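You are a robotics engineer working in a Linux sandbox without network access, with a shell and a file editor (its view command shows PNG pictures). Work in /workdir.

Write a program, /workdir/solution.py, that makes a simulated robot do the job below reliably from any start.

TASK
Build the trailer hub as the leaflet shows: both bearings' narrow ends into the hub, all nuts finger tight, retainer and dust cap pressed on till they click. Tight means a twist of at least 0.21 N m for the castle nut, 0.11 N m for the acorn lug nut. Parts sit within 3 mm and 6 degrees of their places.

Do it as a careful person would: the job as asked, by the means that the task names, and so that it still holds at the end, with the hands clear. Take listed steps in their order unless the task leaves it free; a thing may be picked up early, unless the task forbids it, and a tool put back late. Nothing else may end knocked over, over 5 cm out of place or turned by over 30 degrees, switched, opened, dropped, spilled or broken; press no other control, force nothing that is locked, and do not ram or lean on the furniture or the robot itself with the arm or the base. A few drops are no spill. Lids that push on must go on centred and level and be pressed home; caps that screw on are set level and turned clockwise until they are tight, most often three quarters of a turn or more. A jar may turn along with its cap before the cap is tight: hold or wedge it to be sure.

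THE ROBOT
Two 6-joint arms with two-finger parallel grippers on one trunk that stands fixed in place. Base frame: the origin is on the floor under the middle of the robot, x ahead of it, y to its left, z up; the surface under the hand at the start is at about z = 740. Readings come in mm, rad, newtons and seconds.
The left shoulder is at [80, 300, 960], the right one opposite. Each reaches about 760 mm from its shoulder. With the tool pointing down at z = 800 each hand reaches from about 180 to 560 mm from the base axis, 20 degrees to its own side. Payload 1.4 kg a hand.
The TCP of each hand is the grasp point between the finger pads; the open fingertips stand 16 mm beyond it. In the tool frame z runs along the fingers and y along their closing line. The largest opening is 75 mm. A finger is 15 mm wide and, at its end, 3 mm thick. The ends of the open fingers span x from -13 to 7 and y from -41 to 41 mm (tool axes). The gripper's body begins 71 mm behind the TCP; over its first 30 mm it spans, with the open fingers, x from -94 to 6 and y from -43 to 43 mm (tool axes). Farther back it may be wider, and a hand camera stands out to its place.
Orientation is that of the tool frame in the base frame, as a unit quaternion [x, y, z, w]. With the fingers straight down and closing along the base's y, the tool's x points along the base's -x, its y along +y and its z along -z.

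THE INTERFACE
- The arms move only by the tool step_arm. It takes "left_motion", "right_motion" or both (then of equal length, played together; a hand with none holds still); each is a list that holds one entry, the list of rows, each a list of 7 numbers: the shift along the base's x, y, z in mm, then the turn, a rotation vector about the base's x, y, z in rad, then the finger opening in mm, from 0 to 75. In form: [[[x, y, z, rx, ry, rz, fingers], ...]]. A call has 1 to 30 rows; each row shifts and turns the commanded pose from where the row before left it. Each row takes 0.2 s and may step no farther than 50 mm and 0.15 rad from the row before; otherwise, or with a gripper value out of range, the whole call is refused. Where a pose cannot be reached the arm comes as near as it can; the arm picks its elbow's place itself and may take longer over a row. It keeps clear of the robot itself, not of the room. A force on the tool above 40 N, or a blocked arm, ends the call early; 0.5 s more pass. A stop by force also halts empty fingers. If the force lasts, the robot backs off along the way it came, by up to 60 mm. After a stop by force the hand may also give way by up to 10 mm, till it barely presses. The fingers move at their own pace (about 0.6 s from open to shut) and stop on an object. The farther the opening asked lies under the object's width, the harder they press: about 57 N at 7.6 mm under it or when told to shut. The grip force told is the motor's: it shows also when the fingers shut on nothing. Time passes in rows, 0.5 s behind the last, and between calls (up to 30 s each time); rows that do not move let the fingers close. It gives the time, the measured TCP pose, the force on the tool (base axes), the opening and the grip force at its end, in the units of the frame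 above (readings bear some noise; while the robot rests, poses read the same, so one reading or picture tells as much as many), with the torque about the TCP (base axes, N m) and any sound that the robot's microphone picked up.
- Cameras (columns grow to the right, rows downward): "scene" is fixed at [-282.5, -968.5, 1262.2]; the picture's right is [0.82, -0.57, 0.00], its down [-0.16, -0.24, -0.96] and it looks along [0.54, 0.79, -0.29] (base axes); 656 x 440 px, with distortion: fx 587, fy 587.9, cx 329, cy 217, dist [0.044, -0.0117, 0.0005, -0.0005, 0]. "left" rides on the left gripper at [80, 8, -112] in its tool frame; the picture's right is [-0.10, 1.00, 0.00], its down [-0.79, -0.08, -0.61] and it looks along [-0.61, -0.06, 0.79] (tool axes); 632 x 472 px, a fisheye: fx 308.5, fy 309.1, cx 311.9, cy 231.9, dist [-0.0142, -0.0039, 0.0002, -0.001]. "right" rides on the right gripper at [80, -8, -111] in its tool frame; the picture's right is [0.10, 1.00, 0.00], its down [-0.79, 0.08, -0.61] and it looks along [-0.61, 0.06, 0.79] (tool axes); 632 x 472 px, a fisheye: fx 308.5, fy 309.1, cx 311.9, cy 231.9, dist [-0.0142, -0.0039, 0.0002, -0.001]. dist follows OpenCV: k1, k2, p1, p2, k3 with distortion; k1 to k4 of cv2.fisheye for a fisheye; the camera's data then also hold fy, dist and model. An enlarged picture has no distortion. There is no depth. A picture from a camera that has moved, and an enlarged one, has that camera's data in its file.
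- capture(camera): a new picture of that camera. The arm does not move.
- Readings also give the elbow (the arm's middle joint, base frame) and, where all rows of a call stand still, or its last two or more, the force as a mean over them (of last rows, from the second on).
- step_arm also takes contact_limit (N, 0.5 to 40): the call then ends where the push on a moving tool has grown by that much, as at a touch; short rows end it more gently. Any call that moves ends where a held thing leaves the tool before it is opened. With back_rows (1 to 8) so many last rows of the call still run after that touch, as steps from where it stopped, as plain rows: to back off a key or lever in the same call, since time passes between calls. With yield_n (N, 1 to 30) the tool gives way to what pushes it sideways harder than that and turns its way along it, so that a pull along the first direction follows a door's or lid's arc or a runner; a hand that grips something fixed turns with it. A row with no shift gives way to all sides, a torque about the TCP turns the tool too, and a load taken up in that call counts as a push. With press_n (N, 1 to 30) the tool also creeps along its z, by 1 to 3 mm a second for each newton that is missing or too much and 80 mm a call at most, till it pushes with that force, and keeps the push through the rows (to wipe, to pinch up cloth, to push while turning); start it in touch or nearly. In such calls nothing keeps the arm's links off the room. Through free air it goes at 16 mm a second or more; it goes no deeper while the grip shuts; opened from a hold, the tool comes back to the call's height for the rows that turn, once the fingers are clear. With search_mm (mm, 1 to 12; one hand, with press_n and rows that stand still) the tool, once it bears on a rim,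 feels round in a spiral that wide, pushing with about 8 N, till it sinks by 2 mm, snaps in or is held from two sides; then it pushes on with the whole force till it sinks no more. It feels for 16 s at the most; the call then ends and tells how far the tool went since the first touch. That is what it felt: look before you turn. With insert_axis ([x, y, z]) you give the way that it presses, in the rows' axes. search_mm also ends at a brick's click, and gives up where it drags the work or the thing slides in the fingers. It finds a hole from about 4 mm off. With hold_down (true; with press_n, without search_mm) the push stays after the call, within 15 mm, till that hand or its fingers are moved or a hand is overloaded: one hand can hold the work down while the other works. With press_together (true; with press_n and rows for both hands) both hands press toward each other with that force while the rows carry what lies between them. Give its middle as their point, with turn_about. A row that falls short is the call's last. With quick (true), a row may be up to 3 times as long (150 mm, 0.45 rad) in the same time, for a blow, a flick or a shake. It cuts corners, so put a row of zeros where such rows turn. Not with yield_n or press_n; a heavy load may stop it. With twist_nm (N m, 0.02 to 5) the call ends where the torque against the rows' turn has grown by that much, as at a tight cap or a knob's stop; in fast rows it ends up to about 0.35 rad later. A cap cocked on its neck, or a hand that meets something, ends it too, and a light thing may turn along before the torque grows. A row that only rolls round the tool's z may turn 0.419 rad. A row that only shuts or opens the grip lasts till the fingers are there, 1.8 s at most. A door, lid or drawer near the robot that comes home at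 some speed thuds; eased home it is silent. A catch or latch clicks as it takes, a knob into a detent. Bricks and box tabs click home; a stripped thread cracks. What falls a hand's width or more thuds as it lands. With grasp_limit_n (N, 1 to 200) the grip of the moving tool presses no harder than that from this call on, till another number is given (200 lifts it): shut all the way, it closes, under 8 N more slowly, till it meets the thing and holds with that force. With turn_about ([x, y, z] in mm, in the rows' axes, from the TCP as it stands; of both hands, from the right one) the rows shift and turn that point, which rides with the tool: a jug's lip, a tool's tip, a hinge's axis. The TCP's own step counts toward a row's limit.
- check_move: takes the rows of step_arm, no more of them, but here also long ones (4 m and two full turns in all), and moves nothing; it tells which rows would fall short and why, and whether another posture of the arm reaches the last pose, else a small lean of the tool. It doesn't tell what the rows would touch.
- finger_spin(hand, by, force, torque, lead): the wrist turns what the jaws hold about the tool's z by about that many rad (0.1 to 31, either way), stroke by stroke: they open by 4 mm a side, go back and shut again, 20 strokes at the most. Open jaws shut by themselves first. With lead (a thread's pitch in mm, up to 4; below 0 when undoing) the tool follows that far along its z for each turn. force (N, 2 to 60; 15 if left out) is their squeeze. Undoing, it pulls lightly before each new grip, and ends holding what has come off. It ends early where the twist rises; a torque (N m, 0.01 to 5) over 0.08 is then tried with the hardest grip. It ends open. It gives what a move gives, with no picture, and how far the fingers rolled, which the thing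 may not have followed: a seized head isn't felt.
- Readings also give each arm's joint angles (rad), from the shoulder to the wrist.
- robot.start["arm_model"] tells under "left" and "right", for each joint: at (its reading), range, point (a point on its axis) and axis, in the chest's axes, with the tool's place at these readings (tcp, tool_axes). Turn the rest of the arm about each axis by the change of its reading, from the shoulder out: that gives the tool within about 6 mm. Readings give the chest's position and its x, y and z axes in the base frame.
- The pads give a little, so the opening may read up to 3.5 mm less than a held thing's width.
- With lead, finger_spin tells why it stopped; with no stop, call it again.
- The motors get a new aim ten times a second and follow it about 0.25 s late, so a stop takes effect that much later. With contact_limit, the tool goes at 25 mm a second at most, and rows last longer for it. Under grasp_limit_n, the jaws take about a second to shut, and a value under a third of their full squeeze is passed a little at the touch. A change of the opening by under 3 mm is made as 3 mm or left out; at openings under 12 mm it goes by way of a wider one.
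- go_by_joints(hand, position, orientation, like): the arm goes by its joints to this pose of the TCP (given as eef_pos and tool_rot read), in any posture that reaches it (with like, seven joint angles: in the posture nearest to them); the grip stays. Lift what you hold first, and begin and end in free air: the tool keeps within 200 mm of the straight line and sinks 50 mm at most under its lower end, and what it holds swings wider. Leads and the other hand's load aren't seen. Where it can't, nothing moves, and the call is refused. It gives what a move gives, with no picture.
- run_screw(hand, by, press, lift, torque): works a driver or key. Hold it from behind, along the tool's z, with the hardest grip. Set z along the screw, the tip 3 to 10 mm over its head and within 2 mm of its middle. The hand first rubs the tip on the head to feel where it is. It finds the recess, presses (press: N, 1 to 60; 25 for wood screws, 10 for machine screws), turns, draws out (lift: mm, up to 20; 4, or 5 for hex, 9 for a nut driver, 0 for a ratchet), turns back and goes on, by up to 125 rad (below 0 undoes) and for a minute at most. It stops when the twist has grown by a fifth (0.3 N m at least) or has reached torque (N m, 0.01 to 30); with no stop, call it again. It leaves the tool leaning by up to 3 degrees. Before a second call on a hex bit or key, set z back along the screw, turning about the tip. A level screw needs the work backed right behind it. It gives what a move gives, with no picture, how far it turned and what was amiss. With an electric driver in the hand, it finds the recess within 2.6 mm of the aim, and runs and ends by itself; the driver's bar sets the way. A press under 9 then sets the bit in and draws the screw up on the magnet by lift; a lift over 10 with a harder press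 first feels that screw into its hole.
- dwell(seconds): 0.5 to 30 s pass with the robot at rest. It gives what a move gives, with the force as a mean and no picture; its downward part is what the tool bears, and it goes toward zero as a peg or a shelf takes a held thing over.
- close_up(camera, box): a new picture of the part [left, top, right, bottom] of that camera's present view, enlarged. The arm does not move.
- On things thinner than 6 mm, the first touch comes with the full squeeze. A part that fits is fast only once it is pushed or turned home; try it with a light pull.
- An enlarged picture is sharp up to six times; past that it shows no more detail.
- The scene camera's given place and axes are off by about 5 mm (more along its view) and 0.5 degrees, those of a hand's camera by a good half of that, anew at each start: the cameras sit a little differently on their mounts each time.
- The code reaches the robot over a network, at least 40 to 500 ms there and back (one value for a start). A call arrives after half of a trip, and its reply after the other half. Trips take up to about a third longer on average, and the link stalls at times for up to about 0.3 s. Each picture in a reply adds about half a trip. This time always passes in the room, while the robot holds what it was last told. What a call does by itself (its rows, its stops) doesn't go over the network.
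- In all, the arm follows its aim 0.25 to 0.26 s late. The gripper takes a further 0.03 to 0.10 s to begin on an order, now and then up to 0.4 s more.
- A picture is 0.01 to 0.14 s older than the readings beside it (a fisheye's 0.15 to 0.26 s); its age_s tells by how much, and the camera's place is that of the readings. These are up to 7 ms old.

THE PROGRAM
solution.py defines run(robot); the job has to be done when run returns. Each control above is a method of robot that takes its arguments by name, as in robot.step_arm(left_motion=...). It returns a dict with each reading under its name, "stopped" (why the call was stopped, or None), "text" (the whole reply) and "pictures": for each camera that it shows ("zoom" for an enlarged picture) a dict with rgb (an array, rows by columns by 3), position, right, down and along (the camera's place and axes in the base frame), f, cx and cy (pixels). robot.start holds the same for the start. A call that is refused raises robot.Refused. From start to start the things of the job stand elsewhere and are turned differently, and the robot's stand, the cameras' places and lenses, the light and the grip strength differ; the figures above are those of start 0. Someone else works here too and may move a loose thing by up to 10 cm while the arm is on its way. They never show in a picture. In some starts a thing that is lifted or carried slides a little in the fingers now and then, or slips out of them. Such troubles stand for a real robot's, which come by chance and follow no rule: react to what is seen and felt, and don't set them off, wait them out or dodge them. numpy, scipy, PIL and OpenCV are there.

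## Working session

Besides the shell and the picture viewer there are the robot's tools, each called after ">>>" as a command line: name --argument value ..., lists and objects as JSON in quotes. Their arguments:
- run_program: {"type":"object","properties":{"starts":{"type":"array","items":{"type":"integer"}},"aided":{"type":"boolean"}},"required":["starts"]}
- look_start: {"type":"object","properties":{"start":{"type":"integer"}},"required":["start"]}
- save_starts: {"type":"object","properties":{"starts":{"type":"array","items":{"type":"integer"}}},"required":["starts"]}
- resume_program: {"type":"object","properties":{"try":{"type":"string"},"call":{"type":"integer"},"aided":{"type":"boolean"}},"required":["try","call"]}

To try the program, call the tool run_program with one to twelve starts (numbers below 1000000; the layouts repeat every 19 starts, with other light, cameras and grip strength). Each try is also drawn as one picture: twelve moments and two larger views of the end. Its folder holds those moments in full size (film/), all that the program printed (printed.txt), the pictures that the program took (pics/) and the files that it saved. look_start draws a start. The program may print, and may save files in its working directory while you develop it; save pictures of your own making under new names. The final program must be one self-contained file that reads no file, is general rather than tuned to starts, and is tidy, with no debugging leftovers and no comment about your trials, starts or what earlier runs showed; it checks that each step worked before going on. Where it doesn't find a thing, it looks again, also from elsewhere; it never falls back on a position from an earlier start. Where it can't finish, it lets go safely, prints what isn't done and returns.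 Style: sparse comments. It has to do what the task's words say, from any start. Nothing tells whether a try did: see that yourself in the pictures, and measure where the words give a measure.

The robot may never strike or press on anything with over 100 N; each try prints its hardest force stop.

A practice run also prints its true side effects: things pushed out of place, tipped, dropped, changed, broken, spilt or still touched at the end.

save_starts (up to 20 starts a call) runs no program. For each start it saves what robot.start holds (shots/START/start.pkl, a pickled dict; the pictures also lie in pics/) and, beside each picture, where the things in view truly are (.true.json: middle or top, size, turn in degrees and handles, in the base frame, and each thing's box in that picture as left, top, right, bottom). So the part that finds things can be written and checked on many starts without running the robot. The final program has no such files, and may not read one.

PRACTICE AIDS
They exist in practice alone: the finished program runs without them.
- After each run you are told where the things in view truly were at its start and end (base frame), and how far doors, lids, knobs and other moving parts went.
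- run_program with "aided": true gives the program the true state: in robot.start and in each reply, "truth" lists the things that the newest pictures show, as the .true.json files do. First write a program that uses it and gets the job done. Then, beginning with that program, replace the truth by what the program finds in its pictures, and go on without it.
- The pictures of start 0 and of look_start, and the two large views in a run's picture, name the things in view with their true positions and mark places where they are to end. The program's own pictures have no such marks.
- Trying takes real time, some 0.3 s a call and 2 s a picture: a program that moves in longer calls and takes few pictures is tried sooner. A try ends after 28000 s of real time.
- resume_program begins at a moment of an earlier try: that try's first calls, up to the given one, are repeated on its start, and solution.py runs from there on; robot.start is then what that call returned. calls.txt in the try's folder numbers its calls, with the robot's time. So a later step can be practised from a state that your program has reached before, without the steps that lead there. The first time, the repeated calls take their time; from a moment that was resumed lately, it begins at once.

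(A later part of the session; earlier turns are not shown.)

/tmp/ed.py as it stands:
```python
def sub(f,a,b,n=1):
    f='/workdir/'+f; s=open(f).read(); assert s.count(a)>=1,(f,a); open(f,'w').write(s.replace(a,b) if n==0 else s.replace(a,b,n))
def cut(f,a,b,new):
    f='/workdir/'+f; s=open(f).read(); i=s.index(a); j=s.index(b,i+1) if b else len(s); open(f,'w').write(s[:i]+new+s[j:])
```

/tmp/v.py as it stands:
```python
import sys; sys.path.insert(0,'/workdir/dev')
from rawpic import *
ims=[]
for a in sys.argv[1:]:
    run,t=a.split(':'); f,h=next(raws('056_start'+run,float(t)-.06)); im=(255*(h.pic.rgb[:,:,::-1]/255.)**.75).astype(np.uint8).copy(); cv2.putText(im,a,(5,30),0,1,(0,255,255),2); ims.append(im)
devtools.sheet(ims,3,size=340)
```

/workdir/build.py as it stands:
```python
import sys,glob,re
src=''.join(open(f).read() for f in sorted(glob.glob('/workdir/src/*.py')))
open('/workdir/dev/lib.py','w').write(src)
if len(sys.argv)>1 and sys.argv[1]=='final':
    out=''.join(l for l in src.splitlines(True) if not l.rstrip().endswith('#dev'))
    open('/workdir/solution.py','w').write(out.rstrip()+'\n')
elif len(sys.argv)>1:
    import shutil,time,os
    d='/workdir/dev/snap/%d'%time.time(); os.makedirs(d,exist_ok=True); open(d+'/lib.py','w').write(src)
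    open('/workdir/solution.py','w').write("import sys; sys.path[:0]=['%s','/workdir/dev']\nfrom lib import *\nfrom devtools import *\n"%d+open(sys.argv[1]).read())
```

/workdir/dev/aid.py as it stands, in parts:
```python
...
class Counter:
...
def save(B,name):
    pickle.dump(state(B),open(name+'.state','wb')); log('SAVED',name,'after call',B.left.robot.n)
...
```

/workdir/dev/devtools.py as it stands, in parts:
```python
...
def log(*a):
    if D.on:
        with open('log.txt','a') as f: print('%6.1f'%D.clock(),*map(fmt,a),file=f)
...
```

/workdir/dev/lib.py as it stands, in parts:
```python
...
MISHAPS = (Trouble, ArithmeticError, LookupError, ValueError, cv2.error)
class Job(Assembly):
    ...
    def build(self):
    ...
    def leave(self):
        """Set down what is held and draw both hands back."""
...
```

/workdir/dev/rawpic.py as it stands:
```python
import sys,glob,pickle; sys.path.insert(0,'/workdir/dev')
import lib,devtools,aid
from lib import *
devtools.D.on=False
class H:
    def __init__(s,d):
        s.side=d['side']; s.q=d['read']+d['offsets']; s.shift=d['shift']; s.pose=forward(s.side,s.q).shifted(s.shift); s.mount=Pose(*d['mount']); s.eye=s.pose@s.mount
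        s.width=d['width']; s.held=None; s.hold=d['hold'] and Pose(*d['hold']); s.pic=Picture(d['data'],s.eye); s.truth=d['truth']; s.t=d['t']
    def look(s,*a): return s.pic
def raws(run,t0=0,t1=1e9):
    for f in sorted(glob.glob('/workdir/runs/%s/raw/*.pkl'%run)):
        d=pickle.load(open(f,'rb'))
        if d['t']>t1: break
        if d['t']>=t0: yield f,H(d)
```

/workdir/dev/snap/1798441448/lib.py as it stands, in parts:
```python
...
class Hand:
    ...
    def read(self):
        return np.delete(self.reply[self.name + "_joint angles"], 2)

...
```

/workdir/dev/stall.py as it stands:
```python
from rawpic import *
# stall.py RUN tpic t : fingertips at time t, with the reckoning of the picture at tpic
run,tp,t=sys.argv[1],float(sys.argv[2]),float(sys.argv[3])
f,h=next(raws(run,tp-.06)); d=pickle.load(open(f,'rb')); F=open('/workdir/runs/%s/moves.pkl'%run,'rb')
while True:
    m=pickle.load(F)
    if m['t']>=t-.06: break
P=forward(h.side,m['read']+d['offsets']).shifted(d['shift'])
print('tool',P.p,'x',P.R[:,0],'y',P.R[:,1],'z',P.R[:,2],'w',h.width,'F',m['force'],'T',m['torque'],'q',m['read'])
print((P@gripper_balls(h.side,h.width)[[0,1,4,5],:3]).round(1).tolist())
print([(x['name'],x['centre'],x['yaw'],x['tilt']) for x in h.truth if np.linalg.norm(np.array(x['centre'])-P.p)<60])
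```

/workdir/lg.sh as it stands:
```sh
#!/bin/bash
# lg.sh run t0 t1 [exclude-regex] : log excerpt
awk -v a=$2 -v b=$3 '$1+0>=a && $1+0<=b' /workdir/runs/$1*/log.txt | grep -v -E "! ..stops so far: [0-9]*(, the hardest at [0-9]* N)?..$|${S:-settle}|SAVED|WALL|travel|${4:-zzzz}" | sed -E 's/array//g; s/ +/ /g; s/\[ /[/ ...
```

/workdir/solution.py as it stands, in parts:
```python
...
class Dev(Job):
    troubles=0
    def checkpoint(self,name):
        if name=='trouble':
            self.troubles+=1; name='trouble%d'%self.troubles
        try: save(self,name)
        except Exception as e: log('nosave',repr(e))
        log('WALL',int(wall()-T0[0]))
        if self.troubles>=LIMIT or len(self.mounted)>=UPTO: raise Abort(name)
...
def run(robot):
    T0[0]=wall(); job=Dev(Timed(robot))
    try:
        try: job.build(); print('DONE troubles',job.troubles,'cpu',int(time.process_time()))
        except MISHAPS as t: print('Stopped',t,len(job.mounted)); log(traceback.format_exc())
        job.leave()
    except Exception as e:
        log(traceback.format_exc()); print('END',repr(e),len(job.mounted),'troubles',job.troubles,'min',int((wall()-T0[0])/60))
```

```bash
cd /workdir; find runs -name log.txt | sort | tail -5; find runs -type f | wc -l; du -sh runs/* | sort -h | tail -5; ls runs/056_start96/raw | wc -l; ls -la src dev/*.py | head -80; wc -c /tmp/ed.py; cat solution.py | head -5; ls dev/snap | tail -3
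```

```text
runs/049_start40/log.txt
runs/049_start42/log.txt
runs/049_start43/log.txt
runs/049_start48/log.txt
runs/049_start49/log.txt
7771
212M	runs/049_start48
272M	runs/049_start40
487M	runs/049_start32
550M	runs/049_start27
589M	runs/049_start43
0
-rw-r--r-- 1 agent agent   3786 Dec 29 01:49 dev/aid.py
-rw-r--r-- 1 agent agent   3010 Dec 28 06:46 dev/arm0.py
-rw-r--r-- 1 agent agent   2040 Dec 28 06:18 dev/base0.py
-rw-r--r-- 1 agent agent   1747 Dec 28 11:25 dev/bundle1.py
-rw-r--r-- 1 agent agent   6050 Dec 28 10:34 dev/bundle2.py
-rw-r--r-- 1 agent agent   1045 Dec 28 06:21 dev/cam.py
-rw-r--r-- 1 agent agent    771 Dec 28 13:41 dev/d1.py
-rw-r--r-- 1 agent agent   1313 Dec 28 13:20 dev/d2.py
-rw-r--r-- 1 agent agent   1245 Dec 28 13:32 dev/d3.py
-rw-r--r-- 1 agent agent    365 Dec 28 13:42 dev/d4.py
-rw-r--r-- 1 agent agent    903 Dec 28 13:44 dev/d5.py
-rw-r--r-- 1 agent agent   1008 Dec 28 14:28 dev/d6.py
-rw-r--r-- 1 agent agent   3100 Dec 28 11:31 dev/devtools.py
-rw-r--r-- 1 agent agent   4701 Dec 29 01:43 dev/dry.py
-rw-r--r-- 1 agent agent   3263 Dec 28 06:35 dev/exp.py
-rw-r--r-- 1 agent agent    396 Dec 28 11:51 dev/fake.py
-rw-r--r-- 1 agent agent   1338 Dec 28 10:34 dev/kcal.py
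-rw-r--r-- 1 agent agent   1714 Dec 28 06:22 dev/kin.py
-rw-r--r-- 1 agent agent 138556 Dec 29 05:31 dev/lib.py
-rw-r--r-- 1 agent agent    648 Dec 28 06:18 dev/mont.py
-rw-r--r-- 1 agent agent    542 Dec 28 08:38 dev/mv.py
-rw-r--r-- 1 agent agent    549 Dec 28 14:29 dev/mv2.py
-rw-r--r-- 1 agent agent    975 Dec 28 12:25 dev/pv.py
-rw-r--r-- 1 agent agent   2164 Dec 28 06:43 dev/shapes.py
-rw-r--r-- 1 agent agent    966 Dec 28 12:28 dev/t_cal.py
-rw-r--r-- 1 agent agent   1559 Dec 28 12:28 dev/t_cal2.py
-rw-r--r-- 1 agent agent    789 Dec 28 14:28 dev/t_fing.py
-rw-r--r-- 1 agent agent   1361 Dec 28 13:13 dev/t_fric.py
-rw-r--r-- 1 agent agent   1991 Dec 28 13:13 dev/t_fric2.py
-rw-r--r-- 1 agent agent   1817 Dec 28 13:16 dev/t_id.py
-rw-r--r-- 1 agent agent   1311 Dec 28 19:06 dev/t_lag.py
-rw-r--r-- 1 agent agent    788 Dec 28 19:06 dev/t_lag2.py
-rw-r--r-- 1 agent agent    867 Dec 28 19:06 dev/t_lag3.py
-rw-r--r-- 1 agent agent   1814 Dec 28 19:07 dev/t_lag4.py
-rw-r--r-- 1 agent agent    999 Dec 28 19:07 dev/t_lag5.py
-rw-r--r-- 1 agent agent   1855 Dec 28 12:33 dev/t_lug.py
-rw-r--r-- 1 agent agent   1106 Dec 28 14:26 dev/t_seal.py
-rw-r--r-- 1 agent agent   1259 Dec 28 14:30 dev/t_seal2.py
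-rw-r--r-- 1 agent agent   1640 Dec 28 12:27 dev/t_survey.py
-rw-r--r-- 1 agent agent  14255 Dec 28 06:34 dev/vis.py
-rw-r--r-- 1 agent agent   5326 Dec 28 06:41 dev/vtool.py
-rw-r--r-- 1 agent agent   1338 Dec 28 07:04 dev/x1.py
-rw-r--r-- 1 agent agent   2313 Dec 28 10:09 dev/x10.py
-rw-r--r-- 1 agent agent   1727 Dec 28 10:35 dev/x11.py
-rw-r--r-- 1 agent agent   1921 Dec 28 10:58 dev/x12.py
-rw-r--r-- 1 agent agent   1127 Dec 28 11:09 dev/x13.py
-rw-r--r-- 1 agent agent   1505 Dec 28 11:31 dev/x14.py
-rw-r--r-- 1 agent agent   1078 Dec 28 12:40 dev/x15.py
-rw-r--r-- 1 agent agent   1100 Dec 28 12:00 dev/x16.py
-rw-r--r-- 1 agent agent    760 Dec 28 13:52 dev/x17.py
-rw-r--r-- 1 agent agent   1589 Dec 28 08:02 dev/x2.py
-rw-r--r-- 1 agent agent    892 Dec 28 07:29 dev/x3.py
-rw-r--r-- 1 agent agent   1422 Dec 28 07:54 dev/x4.py
-rw-r--r-- 1 agent agent    785 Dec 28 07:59 dev/x5.py
-rw-r--r-- 1 agent agent   1274 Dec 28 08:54 dev/x6.py
-rw-r--r-- 1 agent agent   1299 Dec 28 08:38 dev/x7.py
-rw-r--r-- 1 agent agent   1705 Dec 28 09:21 dev/x8.py
-rw-r--r-- 1 agent agent   1836 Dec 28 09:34 dev/x9.py

src:
total 172
drwxr-xr-x 2 agent agent  4096 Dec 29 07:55 .
drwxr-xr-x 8 agent agent  4096 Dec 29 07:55 ..
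-rw-r--r-- 1 agent agent  1846 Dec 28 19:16 1_geometry.py
-rw-r--r-- 1 agent agent  9612 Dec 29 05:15 2_shapes.py
-rw-r--r-- 1 agent agent  8228 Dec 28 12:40 3_pictures.py
-rw-r--r-- 1 agent agent 14152 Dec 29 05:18 4_arm.py
-rw-r--r-- 1 agent agent  6545 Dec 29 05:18 5_room.py
-rw-r--r-- 1 agent agent  6074 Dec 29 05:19 6_job.py
-rw-r--r-- 1 agent agent 24593 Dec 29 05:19 6b_survey.py
-rw-r--r-- 1 agent agent 24590 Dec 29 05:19 7_skills.py
-rw-r--r-- 1 agent agent 26488 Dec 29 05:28 8_fit.py
-rw-r--r-- 1 agent agent 16428 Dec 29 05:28 9_run.py
294 /tmp/ed.py
import sys; sys.path[:0]=['/workdir/dev/snap/1798522280','/workdir/dev']
from lib import *
from devtools import *
from aid import *
import devtools, traceback, time, os
1798507802
1798508950
1798522280
```

```bash
cd /workdir; cat dev/aid.py dev/devtools.py; cat /tmp/ed.py; rm -rf runs/049_*/raw runs/049_*/tr; ls dev/*.py | wc -l; ls dev/*.sh dev/names.py dev/rawpic.py dev/stall.py; wc -c /tmp/v.py dev/names.py dev/rawpic.py dev/stall.py
```

```text
from lib import *
import lib
STANDS=[(445,97),(505,150),(400,250),(445,150),(500,300),(490,310),(480,275),(510,215),(455,285),(550,150),(430,280),(450,140),(500,210),(440,100),(435,150),(455,100),(500,150),(490,220),(440,260)]
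import pickle,os,re
def layout(): return int(re.search(r'start(\d+)',os.getcwd()).group(1))%19
def kind_of(t):
    n=t['name']
    if 'bearing' in n: return outer if t['tilt']>120 else inner
    return {'hub grease seal':seal,'alloy wheel hub':hub,'spindle washer':washer,'castle nut':castle,'nut retainer':retainer,'hub dust cap':cap,'acorn lug nut':lug}.get(n)
def from_truth(B,T):
    for t in T:
        k=kind_of(t)
        if k is None: continue
        R=about(2,t['yaw']*DEGREE)
        B.things.append(Thing(k,Pose(np.array(t['centre'])-R@[0,0,k.middle],R)))
def tell(reply,*names):
    for t in reply.get('truth') or []:
        if any(n in t['name'] for n in names): log('   truth',t['name'],t['centre'],'yaw',t['yaw'],'tilt',t['tilt'],t['foot_top_z'])
def state(B):
    return dict(hands=[dict(offsets=h.offsets,shift=h.shift,mount=(h.mount.p,h.mount.R),given=(h.given.p,h.given.R),aim=h.aim,adrift=h.adrift,opening=h.opening,held=B.things.index(h.held) if h.held else None,hold=(h.hold.p,h.hold.R) if h.hold else None,lens=h.lens) for h in B.hands],
      things=[(t.kind.name,t.pose.p,t.pose.R) for t in B.things],mounted=[(t.kind.name,t.pose.p,t.pose.R) for t in B.mounted],stand=(B.stand.pose.p,B.stand.pose.R),
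      sightings=[(h.name,r,s.p,s.R,t.kind.name) for h,r,t,s in B.sightings],started=B.started and (B.started.kind.name,B.started.pose.p,B.started.pose.R),clicks=B.left.clicks,mat=B.mat,fixtures=B.fixtures,v=1,unknown=B.unknown,board=B.board and (B.board.pose.p,B.board.pose.R))
class Counter:
    def __init__(s,robot): s.r=robot; s.n=0; s.start=robot.start; s.Refused=robot.Refused
    def __getattr__(s,k):
        def f(**kw): s.n+=1; return getattr(s.r,k)(**kw)
        return f
def save(B,name):
    pickle.dump(state(B),open(name+'.state','wb')); log('SAVED',name,'after call',B.left.robot.n)
def restore(robot,f,cls):
    S=pickle.load(open(f,'rb')); K={k.name:k for k in vars(lib).values() if isinstance(k,Kind)}
    robot.start['pictures']=dict(left=S['hands'][0]['lens'],right=S['hands'][1]['lens'])
    B=cls(robot); B.unknown=S.get('unknown',[])
    B.things=[Thing(K[n],Pose(p,R)) for n,p,R in S['things']]; B.mounted=[Thing(K[n],Pose(p,R)) for n,p,R in S['mounted']]; B.stand=Thing(stand,Pose(*S['stand']))
    B.mat=S.get('mat') if S.get('mat') is not None else GRID[...,0]>225; B.fixtures=S['fixtures'] if S.get('v') else B.fixtures
    for h,s in zip(B.hands,S['hands']):
        h.offsets,_,h.mount,h.aim,h.adrift,h.opening=s['offsets'],s.get('load',0),Pose(*s['mount']),s['aim'],s['adrift'] or s['held'] is None,s['opening']
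        h.command=forward(h.side,h.aim); h.given=Pose(*s['given']); h.shift=s.get('shift',np.zeros(3))
        if not S.get('v'): h.mount=h.mount.shifted(X)
        h.held=None if s['held'] is None else B.things[s['held']]; h.hold=Pose(*s['hold']) if s['hold'] else None
    if S.get('started'): B.started=Thing(K[S['started'][0]],Pose(*S['started'][1:]))
    B.left.clicks=S.get("clicks",0)
    for s,t in zip(B.steps,B.mounted): s.thing=t
    B.hub=next((t for t in B.mounted if t.kind is hub),None)
    B.board=Thing(board,Pose(*S['board'])) if S.get('board') else None
    B.sightings=[(getattr(B,n),r,B.board if k==['board'] else B.stand,Pose(p,R)) for n,r,p,R,*k in S['sightings']]
    return B
def find(B,kind): return [t for t in B.things if t.kind is kind][0]
def txt(h): return [l.replace('left_ft_','') for l in h.reply['text'].split('\n') if not re.match('time_s|left_[egj]|left_tool|left_mean|right_|chest|left joints|truth',l)]
def yaw(R): return math.atan2(R[1,0],R[0,0])
import numpy as np, cv2, os, pickle, time
np.set_printoptions(precision=2, suppress=True, linewidth=220)
class D: n=0; on=True; clock=lambda: 0; sink=None; raw=0; keep=True
def fmt(a): return '%.2f'%a if isinstance(a,(float,np.floating)) else a
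def log(*a):
    if D.on:
        with open('log.txt','a') as f: print('%6.1f'%D.clock(),*map(fmt,a),file=f)
def overlay(patch,items,label='',size=340):
    import lib
    scale=size/patch.rgb.shape[0]
    im=cv2.resize(patch.rgb[:,:,::-1].copy(),(size,size),interpolation=cv2.INTER_CUBIC if scale>1 else cv2.INTER_AREA)
    im=(255*(im/255.)**0.75).astype(np.uint8)
    for it in items:
        shape,pose=it[:2]; others=it[2] if len(it)>2 else ()
        P,T=lib.outline_of(shape,pose,patch.pose.p,others)
        if not len(P): continue
        uv,n,_=patch.project(pose@P,T@pose.R.T)
        for (u,v),(a,b) in zip((uv+.5)*scale-.5,n):
            cv2.line(im,(int((u-b)*16),int((v+a)*16)),(int((u+b)*16),int((v-a)*16)),(0,0,255),1,cv2.LINE_AA,4)
    cv2.putText(im,label,(3,14),0,0.45,(0,255,255),1)
    return im
def trace(name,patch,items,score=0):
    if not D.on and D.sink is None: return
    D.n+=1
    im=overlay(patch,items,'%d %s %.2f t%.0f'%(D.n,name,score,D.clock()))
    if D.sink is not None: D.sink.append(im)
    else:
        os.makedirs('tr',exist_ok=True); cv2.imwrite('tr/%03d_%s.jpg'%(D.n,name.replace(' ','')),im)
def keep(obj):
    if D.on and D.keep:
        os.makedirs('raw',exist_ok=True); D.raw+=1; pickle.dump(obj,open('raw/%03d.pkl'%D.raw,'wb'))
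def sheet(ims,cols,f='/tmp/m.png',size=None):
    if size: ims=[cv2.resize(i,(size,int(size*i.shape[0]/i.shape[1])),interpolation=cv2.INTER_AREA) for i in ims]
    h=max(i.shape[0] for i in ims); w=max(i.shape[1] for i in ims)
    M=np.zeros(((len(ims)+cols-1)//cols*h,cols*w,3),np.uint8)
    for k,i in enumerate(ims): M[k//cols*h:k//cols*h+i.shape[0],k%cols*w:k%cols*w+i.shape[1]]=i
    cv2.imwrite(f,M)
def moved(h,before,aims):
    if D.on:
        with open('moves.pkl','ab') as f: pickle.dump(dict(side=h.side,t=h.reply['time_s'],before=before,aim0=h.aim,aims=np.array(aims),read=h.read,held=h.held and h.held.kind.name,adrift=h.adrift,force=h.force,torque=np.array(h.reply[h.name+'_ft_torque']),text=h.reply['text']),f)
def truth_of(hand):
    return getattr(hand,'truth',None) or []
def tell(hand,*names,above=0):
    T=[t for t in hand.reply.get('truth') or [] if any(n in t['name'] for n in names) and t['centre'][2]>above]
    if T: log('     truth',*['%s %s y%d t%d;'%(t['name'][-8:],t['centre'],t['yaw'],t['tilt']) for t in T])
def compare(hand,step,target):
    key={'inner bearing':'bearing','outer bearing':'bearing','hub':'wheel hub'}.get(step.kind.name,step.kind.name)
    c=hand.part@np.array([0,0,step.kind.middle]); T=[t for t in truth_of(hand) if key in t['name']]
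    if not T: return
    t=min(T,key=lambda t:np.linalg.norm(np.array(t['centre'])-c)); H=[(t['centre'],t['yaw']) for t in truth_of(hand) if 'wheel hub' in t['name']]
    log('     cmp',step.kind.name,'rel',c-target.p,'true',t['centre'],'tilt',t['tilt'],'hub',H,'toolx',hand.pose.R[:,0])
def sub(f,a,b,n=1):
    f='/workdir/'+f; s=open(f).read(); assert s.count(a)>=1,(f,a); open(f,'w').write(s.replace(a,b) if n==0 else s.replace(a,b,n))
def cut(f,a,b,new):
    f='/workdir/'+f; s=open(f).read(); i=s.index(a); j=s.index(b,i+1) if b else len(s); open(f,'w').write(s[:i]+new+s[j:])
58
0 totalls: cannot access 'dev/*.sh': No such file or directory
ls: cannot access 'dev/names.py': No such file or directory
ls: cannot access 'dev/rawpic.py': No such file or directory
ls: cannot access 'dev/stall.py': No such file or directory
wc: /tmp/v.py: No such file or directory
wc: dev/names.py: No such file or directory
wc: dev/rawpic.py: No such file or directory
wc: dev/stall.py: No such file or directory
```

```bash
cd /workdir; grep -c "def spin_hub" src/8_fit.py; ls dev | tr '\n' ' '; ls shots | wc -l; ls shots/0; ls start0/pics; cat lg.sh; cat dev/dry.py
```

```text
1
__pycache__ aid.py arm0.py base0.py bundle1.py bundle2.py cam.py d1.py d2.py d3.py d4.py d5.py d6.py devtools.py dry.py exp.py fake.py kcal.py kin.py lib.py mont.py mv.py mv2.py old pv.py shapes.py snap t_cal.py t_cal2.py t_fing.py t_fric.py t_fric2.py t_id.py t_lag.py t_lag2.py t_lag3.py t_lag4.py t_lag5.py t_lug.py t_seal.py t_seal2.py t_survey.py truth.pkl vis.py vtool.py x1.py x10.py x11.py x12.py x13.py x14.py x15.py x16.py x17.py x2.py x3.py x4.py x5.py x6.py x7.py x8.py x9.py 19
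pics
start.pkl
000_left.json
000_left.png
000_right.json
000_right.png
000_scene.json
000_scene.png
import sys,os,time,pickle,types,traceback; sys.path.insert(0,'/workdir/dev')
import lib,devtools,aid,fake
from lib import *
os.makedirs('/tmp/dry',exist_ok=True); os.chdir('/tmp/dry')
TRUTH=pickle.load(open('/workdir/dev/truth.pkl','rb')); hub.weight=0
def send(h,aims,**o):
    B=h.B; qs=[]
    for a in aims:
        f=friction(h.side,h.read); h.read=np.clip(h.read,a+SAG-f,a+SAG+f); qs.append(h.q)
    h.aim=np.array(aims[-1]); B.t+=.2*len(aims)+.7; h.reply=dict(h.reply)
    h.reply[h.name+'_gripper_width']=max(h.opening,B.nut.kind.width-.6) if B.nut else h.opening if h.opening not in (0,34) else (h.held or B.aimed).kind.width
    skip=[t for t in B.things if np.linalg.norm(t.pose@(t.kind.pinch*Z)-h.pose@PINCH)<(14 if t.kind is not hub else 30)]
    if len(qs)>2 and h.opening>0:
        r=B.room(h,np.array(qs),h.width,skip,laden=False).min()
        if r<-3.6: B.bumps.append((round(float(r)),B.step,[f.name for f in traceback.extract_stack()][-5:-2]))
Hand.send=send; Hand.anchor=lambda h:None; Hand.call=lambda h,*a,**k:None
Hand.look=lambda h,*s: (setattr(h.B,'pics',h.B.pics+1),types.SimpleNamespace(pose=h.eye))[1]
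Hand.push=lambda h,f,p: setattr(h,'clicks',h.clicks+1)
class Dry(Job):
    nut=aimed=None; step=None
    def survey(s,first=()):
        if not s.nudged: raise Trouble('survey asked')
        t,s.nudged=s.nudged,None; t.pose=t.pose.shifted(first[0]-t.centre); s.things.append(t); s.notes.append('NUDGE')
    def nudge(s,t): s.nudged=t; super().nudge(t)
    nudged=None
    def calibrate(s,h): pass
    def see(s,hand,thing,reach,picture=None,others=()): s.pics+=1; s.aimed=thing; return thing.pose
    def feel(s,*a): pass
    def grasped(s,h,k): return True
    def sight(s,hand,step,picture): return s.base(step)
    def inspect(s,step,highest,least=0): return Pose(s.base(step)@(step.seat*Z),s.started.pose.R)
    def touch_down(s,hand,point,most,step=4):
        if hand.held: hand.line(hand.pose.shifted(-8*Z))
    def restage(s,t,w,b): super().restage(t,w,b); s.notes.append(("BOLD:" if b else "re:")+t.kind.name[:3])
    def bring_on(s,step): s.notes.append('%s%+d'%(step.kind.name[:3].upper(),lean_of(s.left.hold))); super().bring_on(step)
    def stroke(s,hand,step,arc):
        super().stroke(hand,step,arc); s.turned+=arc; return s.turned>4
    def tighten(s,hand,step): super().tighten(hand,step); return True
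    def screw(s,step,nut):
        s.nut,s.turned=nut,0; w=s.wrench(step); s.notes.append('w%d/%d'%(w.gape-step.kind.width+.1,w.span/DEGREE+.1)); super().screw(step,nut); s.nut=None
    def fit(s,step): s.step=step.kind.name; s.turned=0; super().fit(step)
    def recover(s,step,t):
        s.notes.append('!!'+str(t))
        if s.setbacks>2: raise SystemError
        super().recover(step,t)
def make(n,seed=0):
    B=Dry(fake.Fake(n)); B.random=np.random.default_rng(seed); B.t=B.pics=0; B.notes=[]; B.bumps=[]; devtools.D.clock=lambda:B.t
    for h in B.hands: h.B=B
    B.stand=Thing(stand,Pose([*aid.STANDS[n],TABLE])); B.mat=GRID[...,0]>235; B.unknown=[solid([860,200,0],0,1000,(100,240))]; rnd=np.random.default_rng(seed)
    for t in TRUTH[n]:
        k=aid.kind_of(t); c=np.array(t['centre'],float)
        if 'board' in t['name']: B.board=Thing(board,Pose([*c[:2],TABLE],about(2,t['yaw']*DEGREE)))
        elif 'leaflet' in t['name']:
            R=about(2,((t['yaw']+45)%90-45)*DEGREE); x,y,_=R.T@c; x-=min(t['size'][:2])/2+5
            B.unknown=[solid(R@[x+100+14*j,y,TABLE],0,40*j+40,(100-14*j,240),bearing_of(R[:,0])) for j in range(7)]
        elif k:
            tilt=t['tilt'] if k is not outer else 180-t['tilt']
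            B.things.append(Thing(k,k.posed(c,about(2,(t['yaw']+(90 if k is lug else 0))*DEGREE+np.pi*seed)@about(1,tilt*DEGREE)@Z,np.pi/6 if k is lug else rnd.uniform(0,6))))
    for t in B.things:
        if .1<angle(t.pose.axis,Z)<1 and t.kind is not lug:
            ups=[a for a in np.arange(36)*10*DEGREE if B.ground(t.centre+about(2,a)@X*t.kind.radius)>TABLE]
            if ups: t.pose=t.kind.posed(t.centre,about(2,bearing_of(-sum(about(2,a)@X for a in ups)))@about(1,angle(t.pose.axis,Z))@Z)
    for h in B.hands: h.read=inverse(h.side,Pose([380,300*h.side,1000],DOWN))
    return B
if __name__=='__main__':
  seed=int(sys.argv[1])
  for n in map(int,sys.argv[2:]):
    os.makedirs('/tmp/dry/%d'%n,exist_ok=True); os.chdir('/tmp/dry/%d'%n); open('log.txt','w'); B=make(n,seed); t0=time.process_time()
    try: B.assemble(); B.leave(); res='OK'
    except Exception as e: res='FAIL '+repr(e); log(traceback.format_exc())
    print(n,len(B.things)+len(B.mounted),res,'t%d p%d cpu%d'%(B.t,B.pics,time.process_time()-t0),' '.join(B.notes)[:330],'BUMPS %s'%sorted(B.bumps)[:1] if B.bumps else '',flush=True)cat: lg.sh: No such file or directory
```

```bash
cd /workdir; rm -rf runs/0[0-3]* runs/04[0-4]* runs/04[7-9]* runs/05[0-7]* runs/04*/tr dev/old dev/snap/17985[01]* dev/snap/17984*; du -sh runs; find . -type f | wc -l; mkdir -p bak; cp -r src bak/src_058
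cat > dev/x18.py <<'E'
from aid import *
import devtools, traceback, time, os
class Abort(Exception): pass
def wall():
    open('tick','w').close(); return os.stat('tick').st_mtime
SPENT=collections.defaultdict(lambda:[0,0.0])
class Timed(Counter):
    def __getattr__(s,k):
        f=Counter.__getattr__(s,k)
        def g(**kw):
            t=wall()
            if t-T0[0]>WALL*60: raise Abort('wall')
            try: return f(**kw)
            finally: SPENT[k][0]+=1; SPENT[k][1]+=wall()-t
        return g
class Dev(Job):
    troubles=0
    def checkpoint(self,name):
        if name=='trouble':
            self.troubles+=1; name='trouble%d'%self.troubles
        try: save(self,name)
        except Exception as e: log('nosave',repr(e))
        log('WALL',int(wall()-T0[0]),'cpu',int(time.process_time()),{k:(n,int(t)) for k,(n,t) in SPENT.items()})
        if self.troubles>=LIMIT or len(self.mounted)>=UPTO: raise Abort(name)
LIMIT,UPTO,WALL,T0=12,99,200,[0]
def run(robot):
    T0[0]=wall(); job=Dev(Timed(robot))
    try:
        try: job.build(); print('DONE troubles',job.troubles,'cpu',int(time.process_time()),'min',int((wall()-T0[0])/60))
        except MISHAPS as t: print('Stopped',t,len(job.mounted)); log(traceback.format_exc())
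        job.leave()
    except Exception as e:
        log(traceback.format_exc()); print('END',repr(e),len(job.mounted),'troubles',job.troubles,'min',int((wall()-T0[0])/60))
E
cat > dev/names.py <<'E'
import ast,sys,builtins
t=ast.parse(open(sys.argv[1]).read())
st={n.id for n in ast.walk(t) if isinstance(n,ast.Name) and not isinstance(n.ctx,ast.Load)}|{n.name for n in ast.walk(t) if isinstance(n,(ast.FunctionDef,ast.ClassDef,ast.ExceptHandler))}|{a.arg for a in ast.walk(t) if isinstance(a,ast.arg)}|{(a.asname or a.name).split('.')[0] for a in ast.walk(t) if isinstance(a,ast.alias)}
ld={n.id for n in ast.walk(t) if isinstance(n,ast.Name) and isinstance(n.ctx,ast.Load)}
at={n.attr for n in ast.walk(t) if isinstance(n,ast.Attribute) and isinstance(n.ctx,ast.Load)}
sat={n.attr for n in ast.walk(t) if isinstance(n,ast.Attribute) and not isinstance(n.ctx,ast.Load)}
own={n.attr for n in ast.walk(t) if isinstance(n,ast.Attribute) and isinstance(n.value,ast.Name) and n.value.id in('self','hand','step','thing','kind')}
print('undefined',ld-st-set(dir(builtins)),'unknown attrs',own-sat-st,'never read',{n for n in st|sat if n not in ld|at and n not in(None,'_')})
E
python3 build.py dev/x18.py; python3 dev/names.py dev/lib.py; cd dev; timeout 200 python3 dry.py 0 3 2>&1 | tail -3 | cut -c1-300; cd ..; cat dev/truth.pkl | wc -c; head -3 solution.py; ls dev/snap/*
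```

```text
594M	runs
892
undefined set() unknown attrs set() never read {'__matmul__', 'truth', 'run', 'clock'}
3 13 OK t739 p113 cpu31 GRE-15 INN+15 HUB+15 OUT+25 WAS+35 CAS+15 w15/190 RET+15 DUS+15 LUG-45 w15/120 LUG-45 w15/110 re:lug LUG+15 w15/180 re:lug LUG-35 w15/190 re:lug LUG+15 w15/190 BUMPS [(-4, 'grease seal', ['bring_on', 'bring_on', 'sink'])]
46506
import sys; sys.path[:0]=['/workdir/dev/snap/1798531007','/workdir/dev']
from lib import *
from devtools import *
dev/snap/1798522280:
__pycache__

dev/snap/1798531007:
lib.py
```

```bash
cd /workdir; rm -rf dev/snap/1798522280; sync
```

```text
(no output)
```

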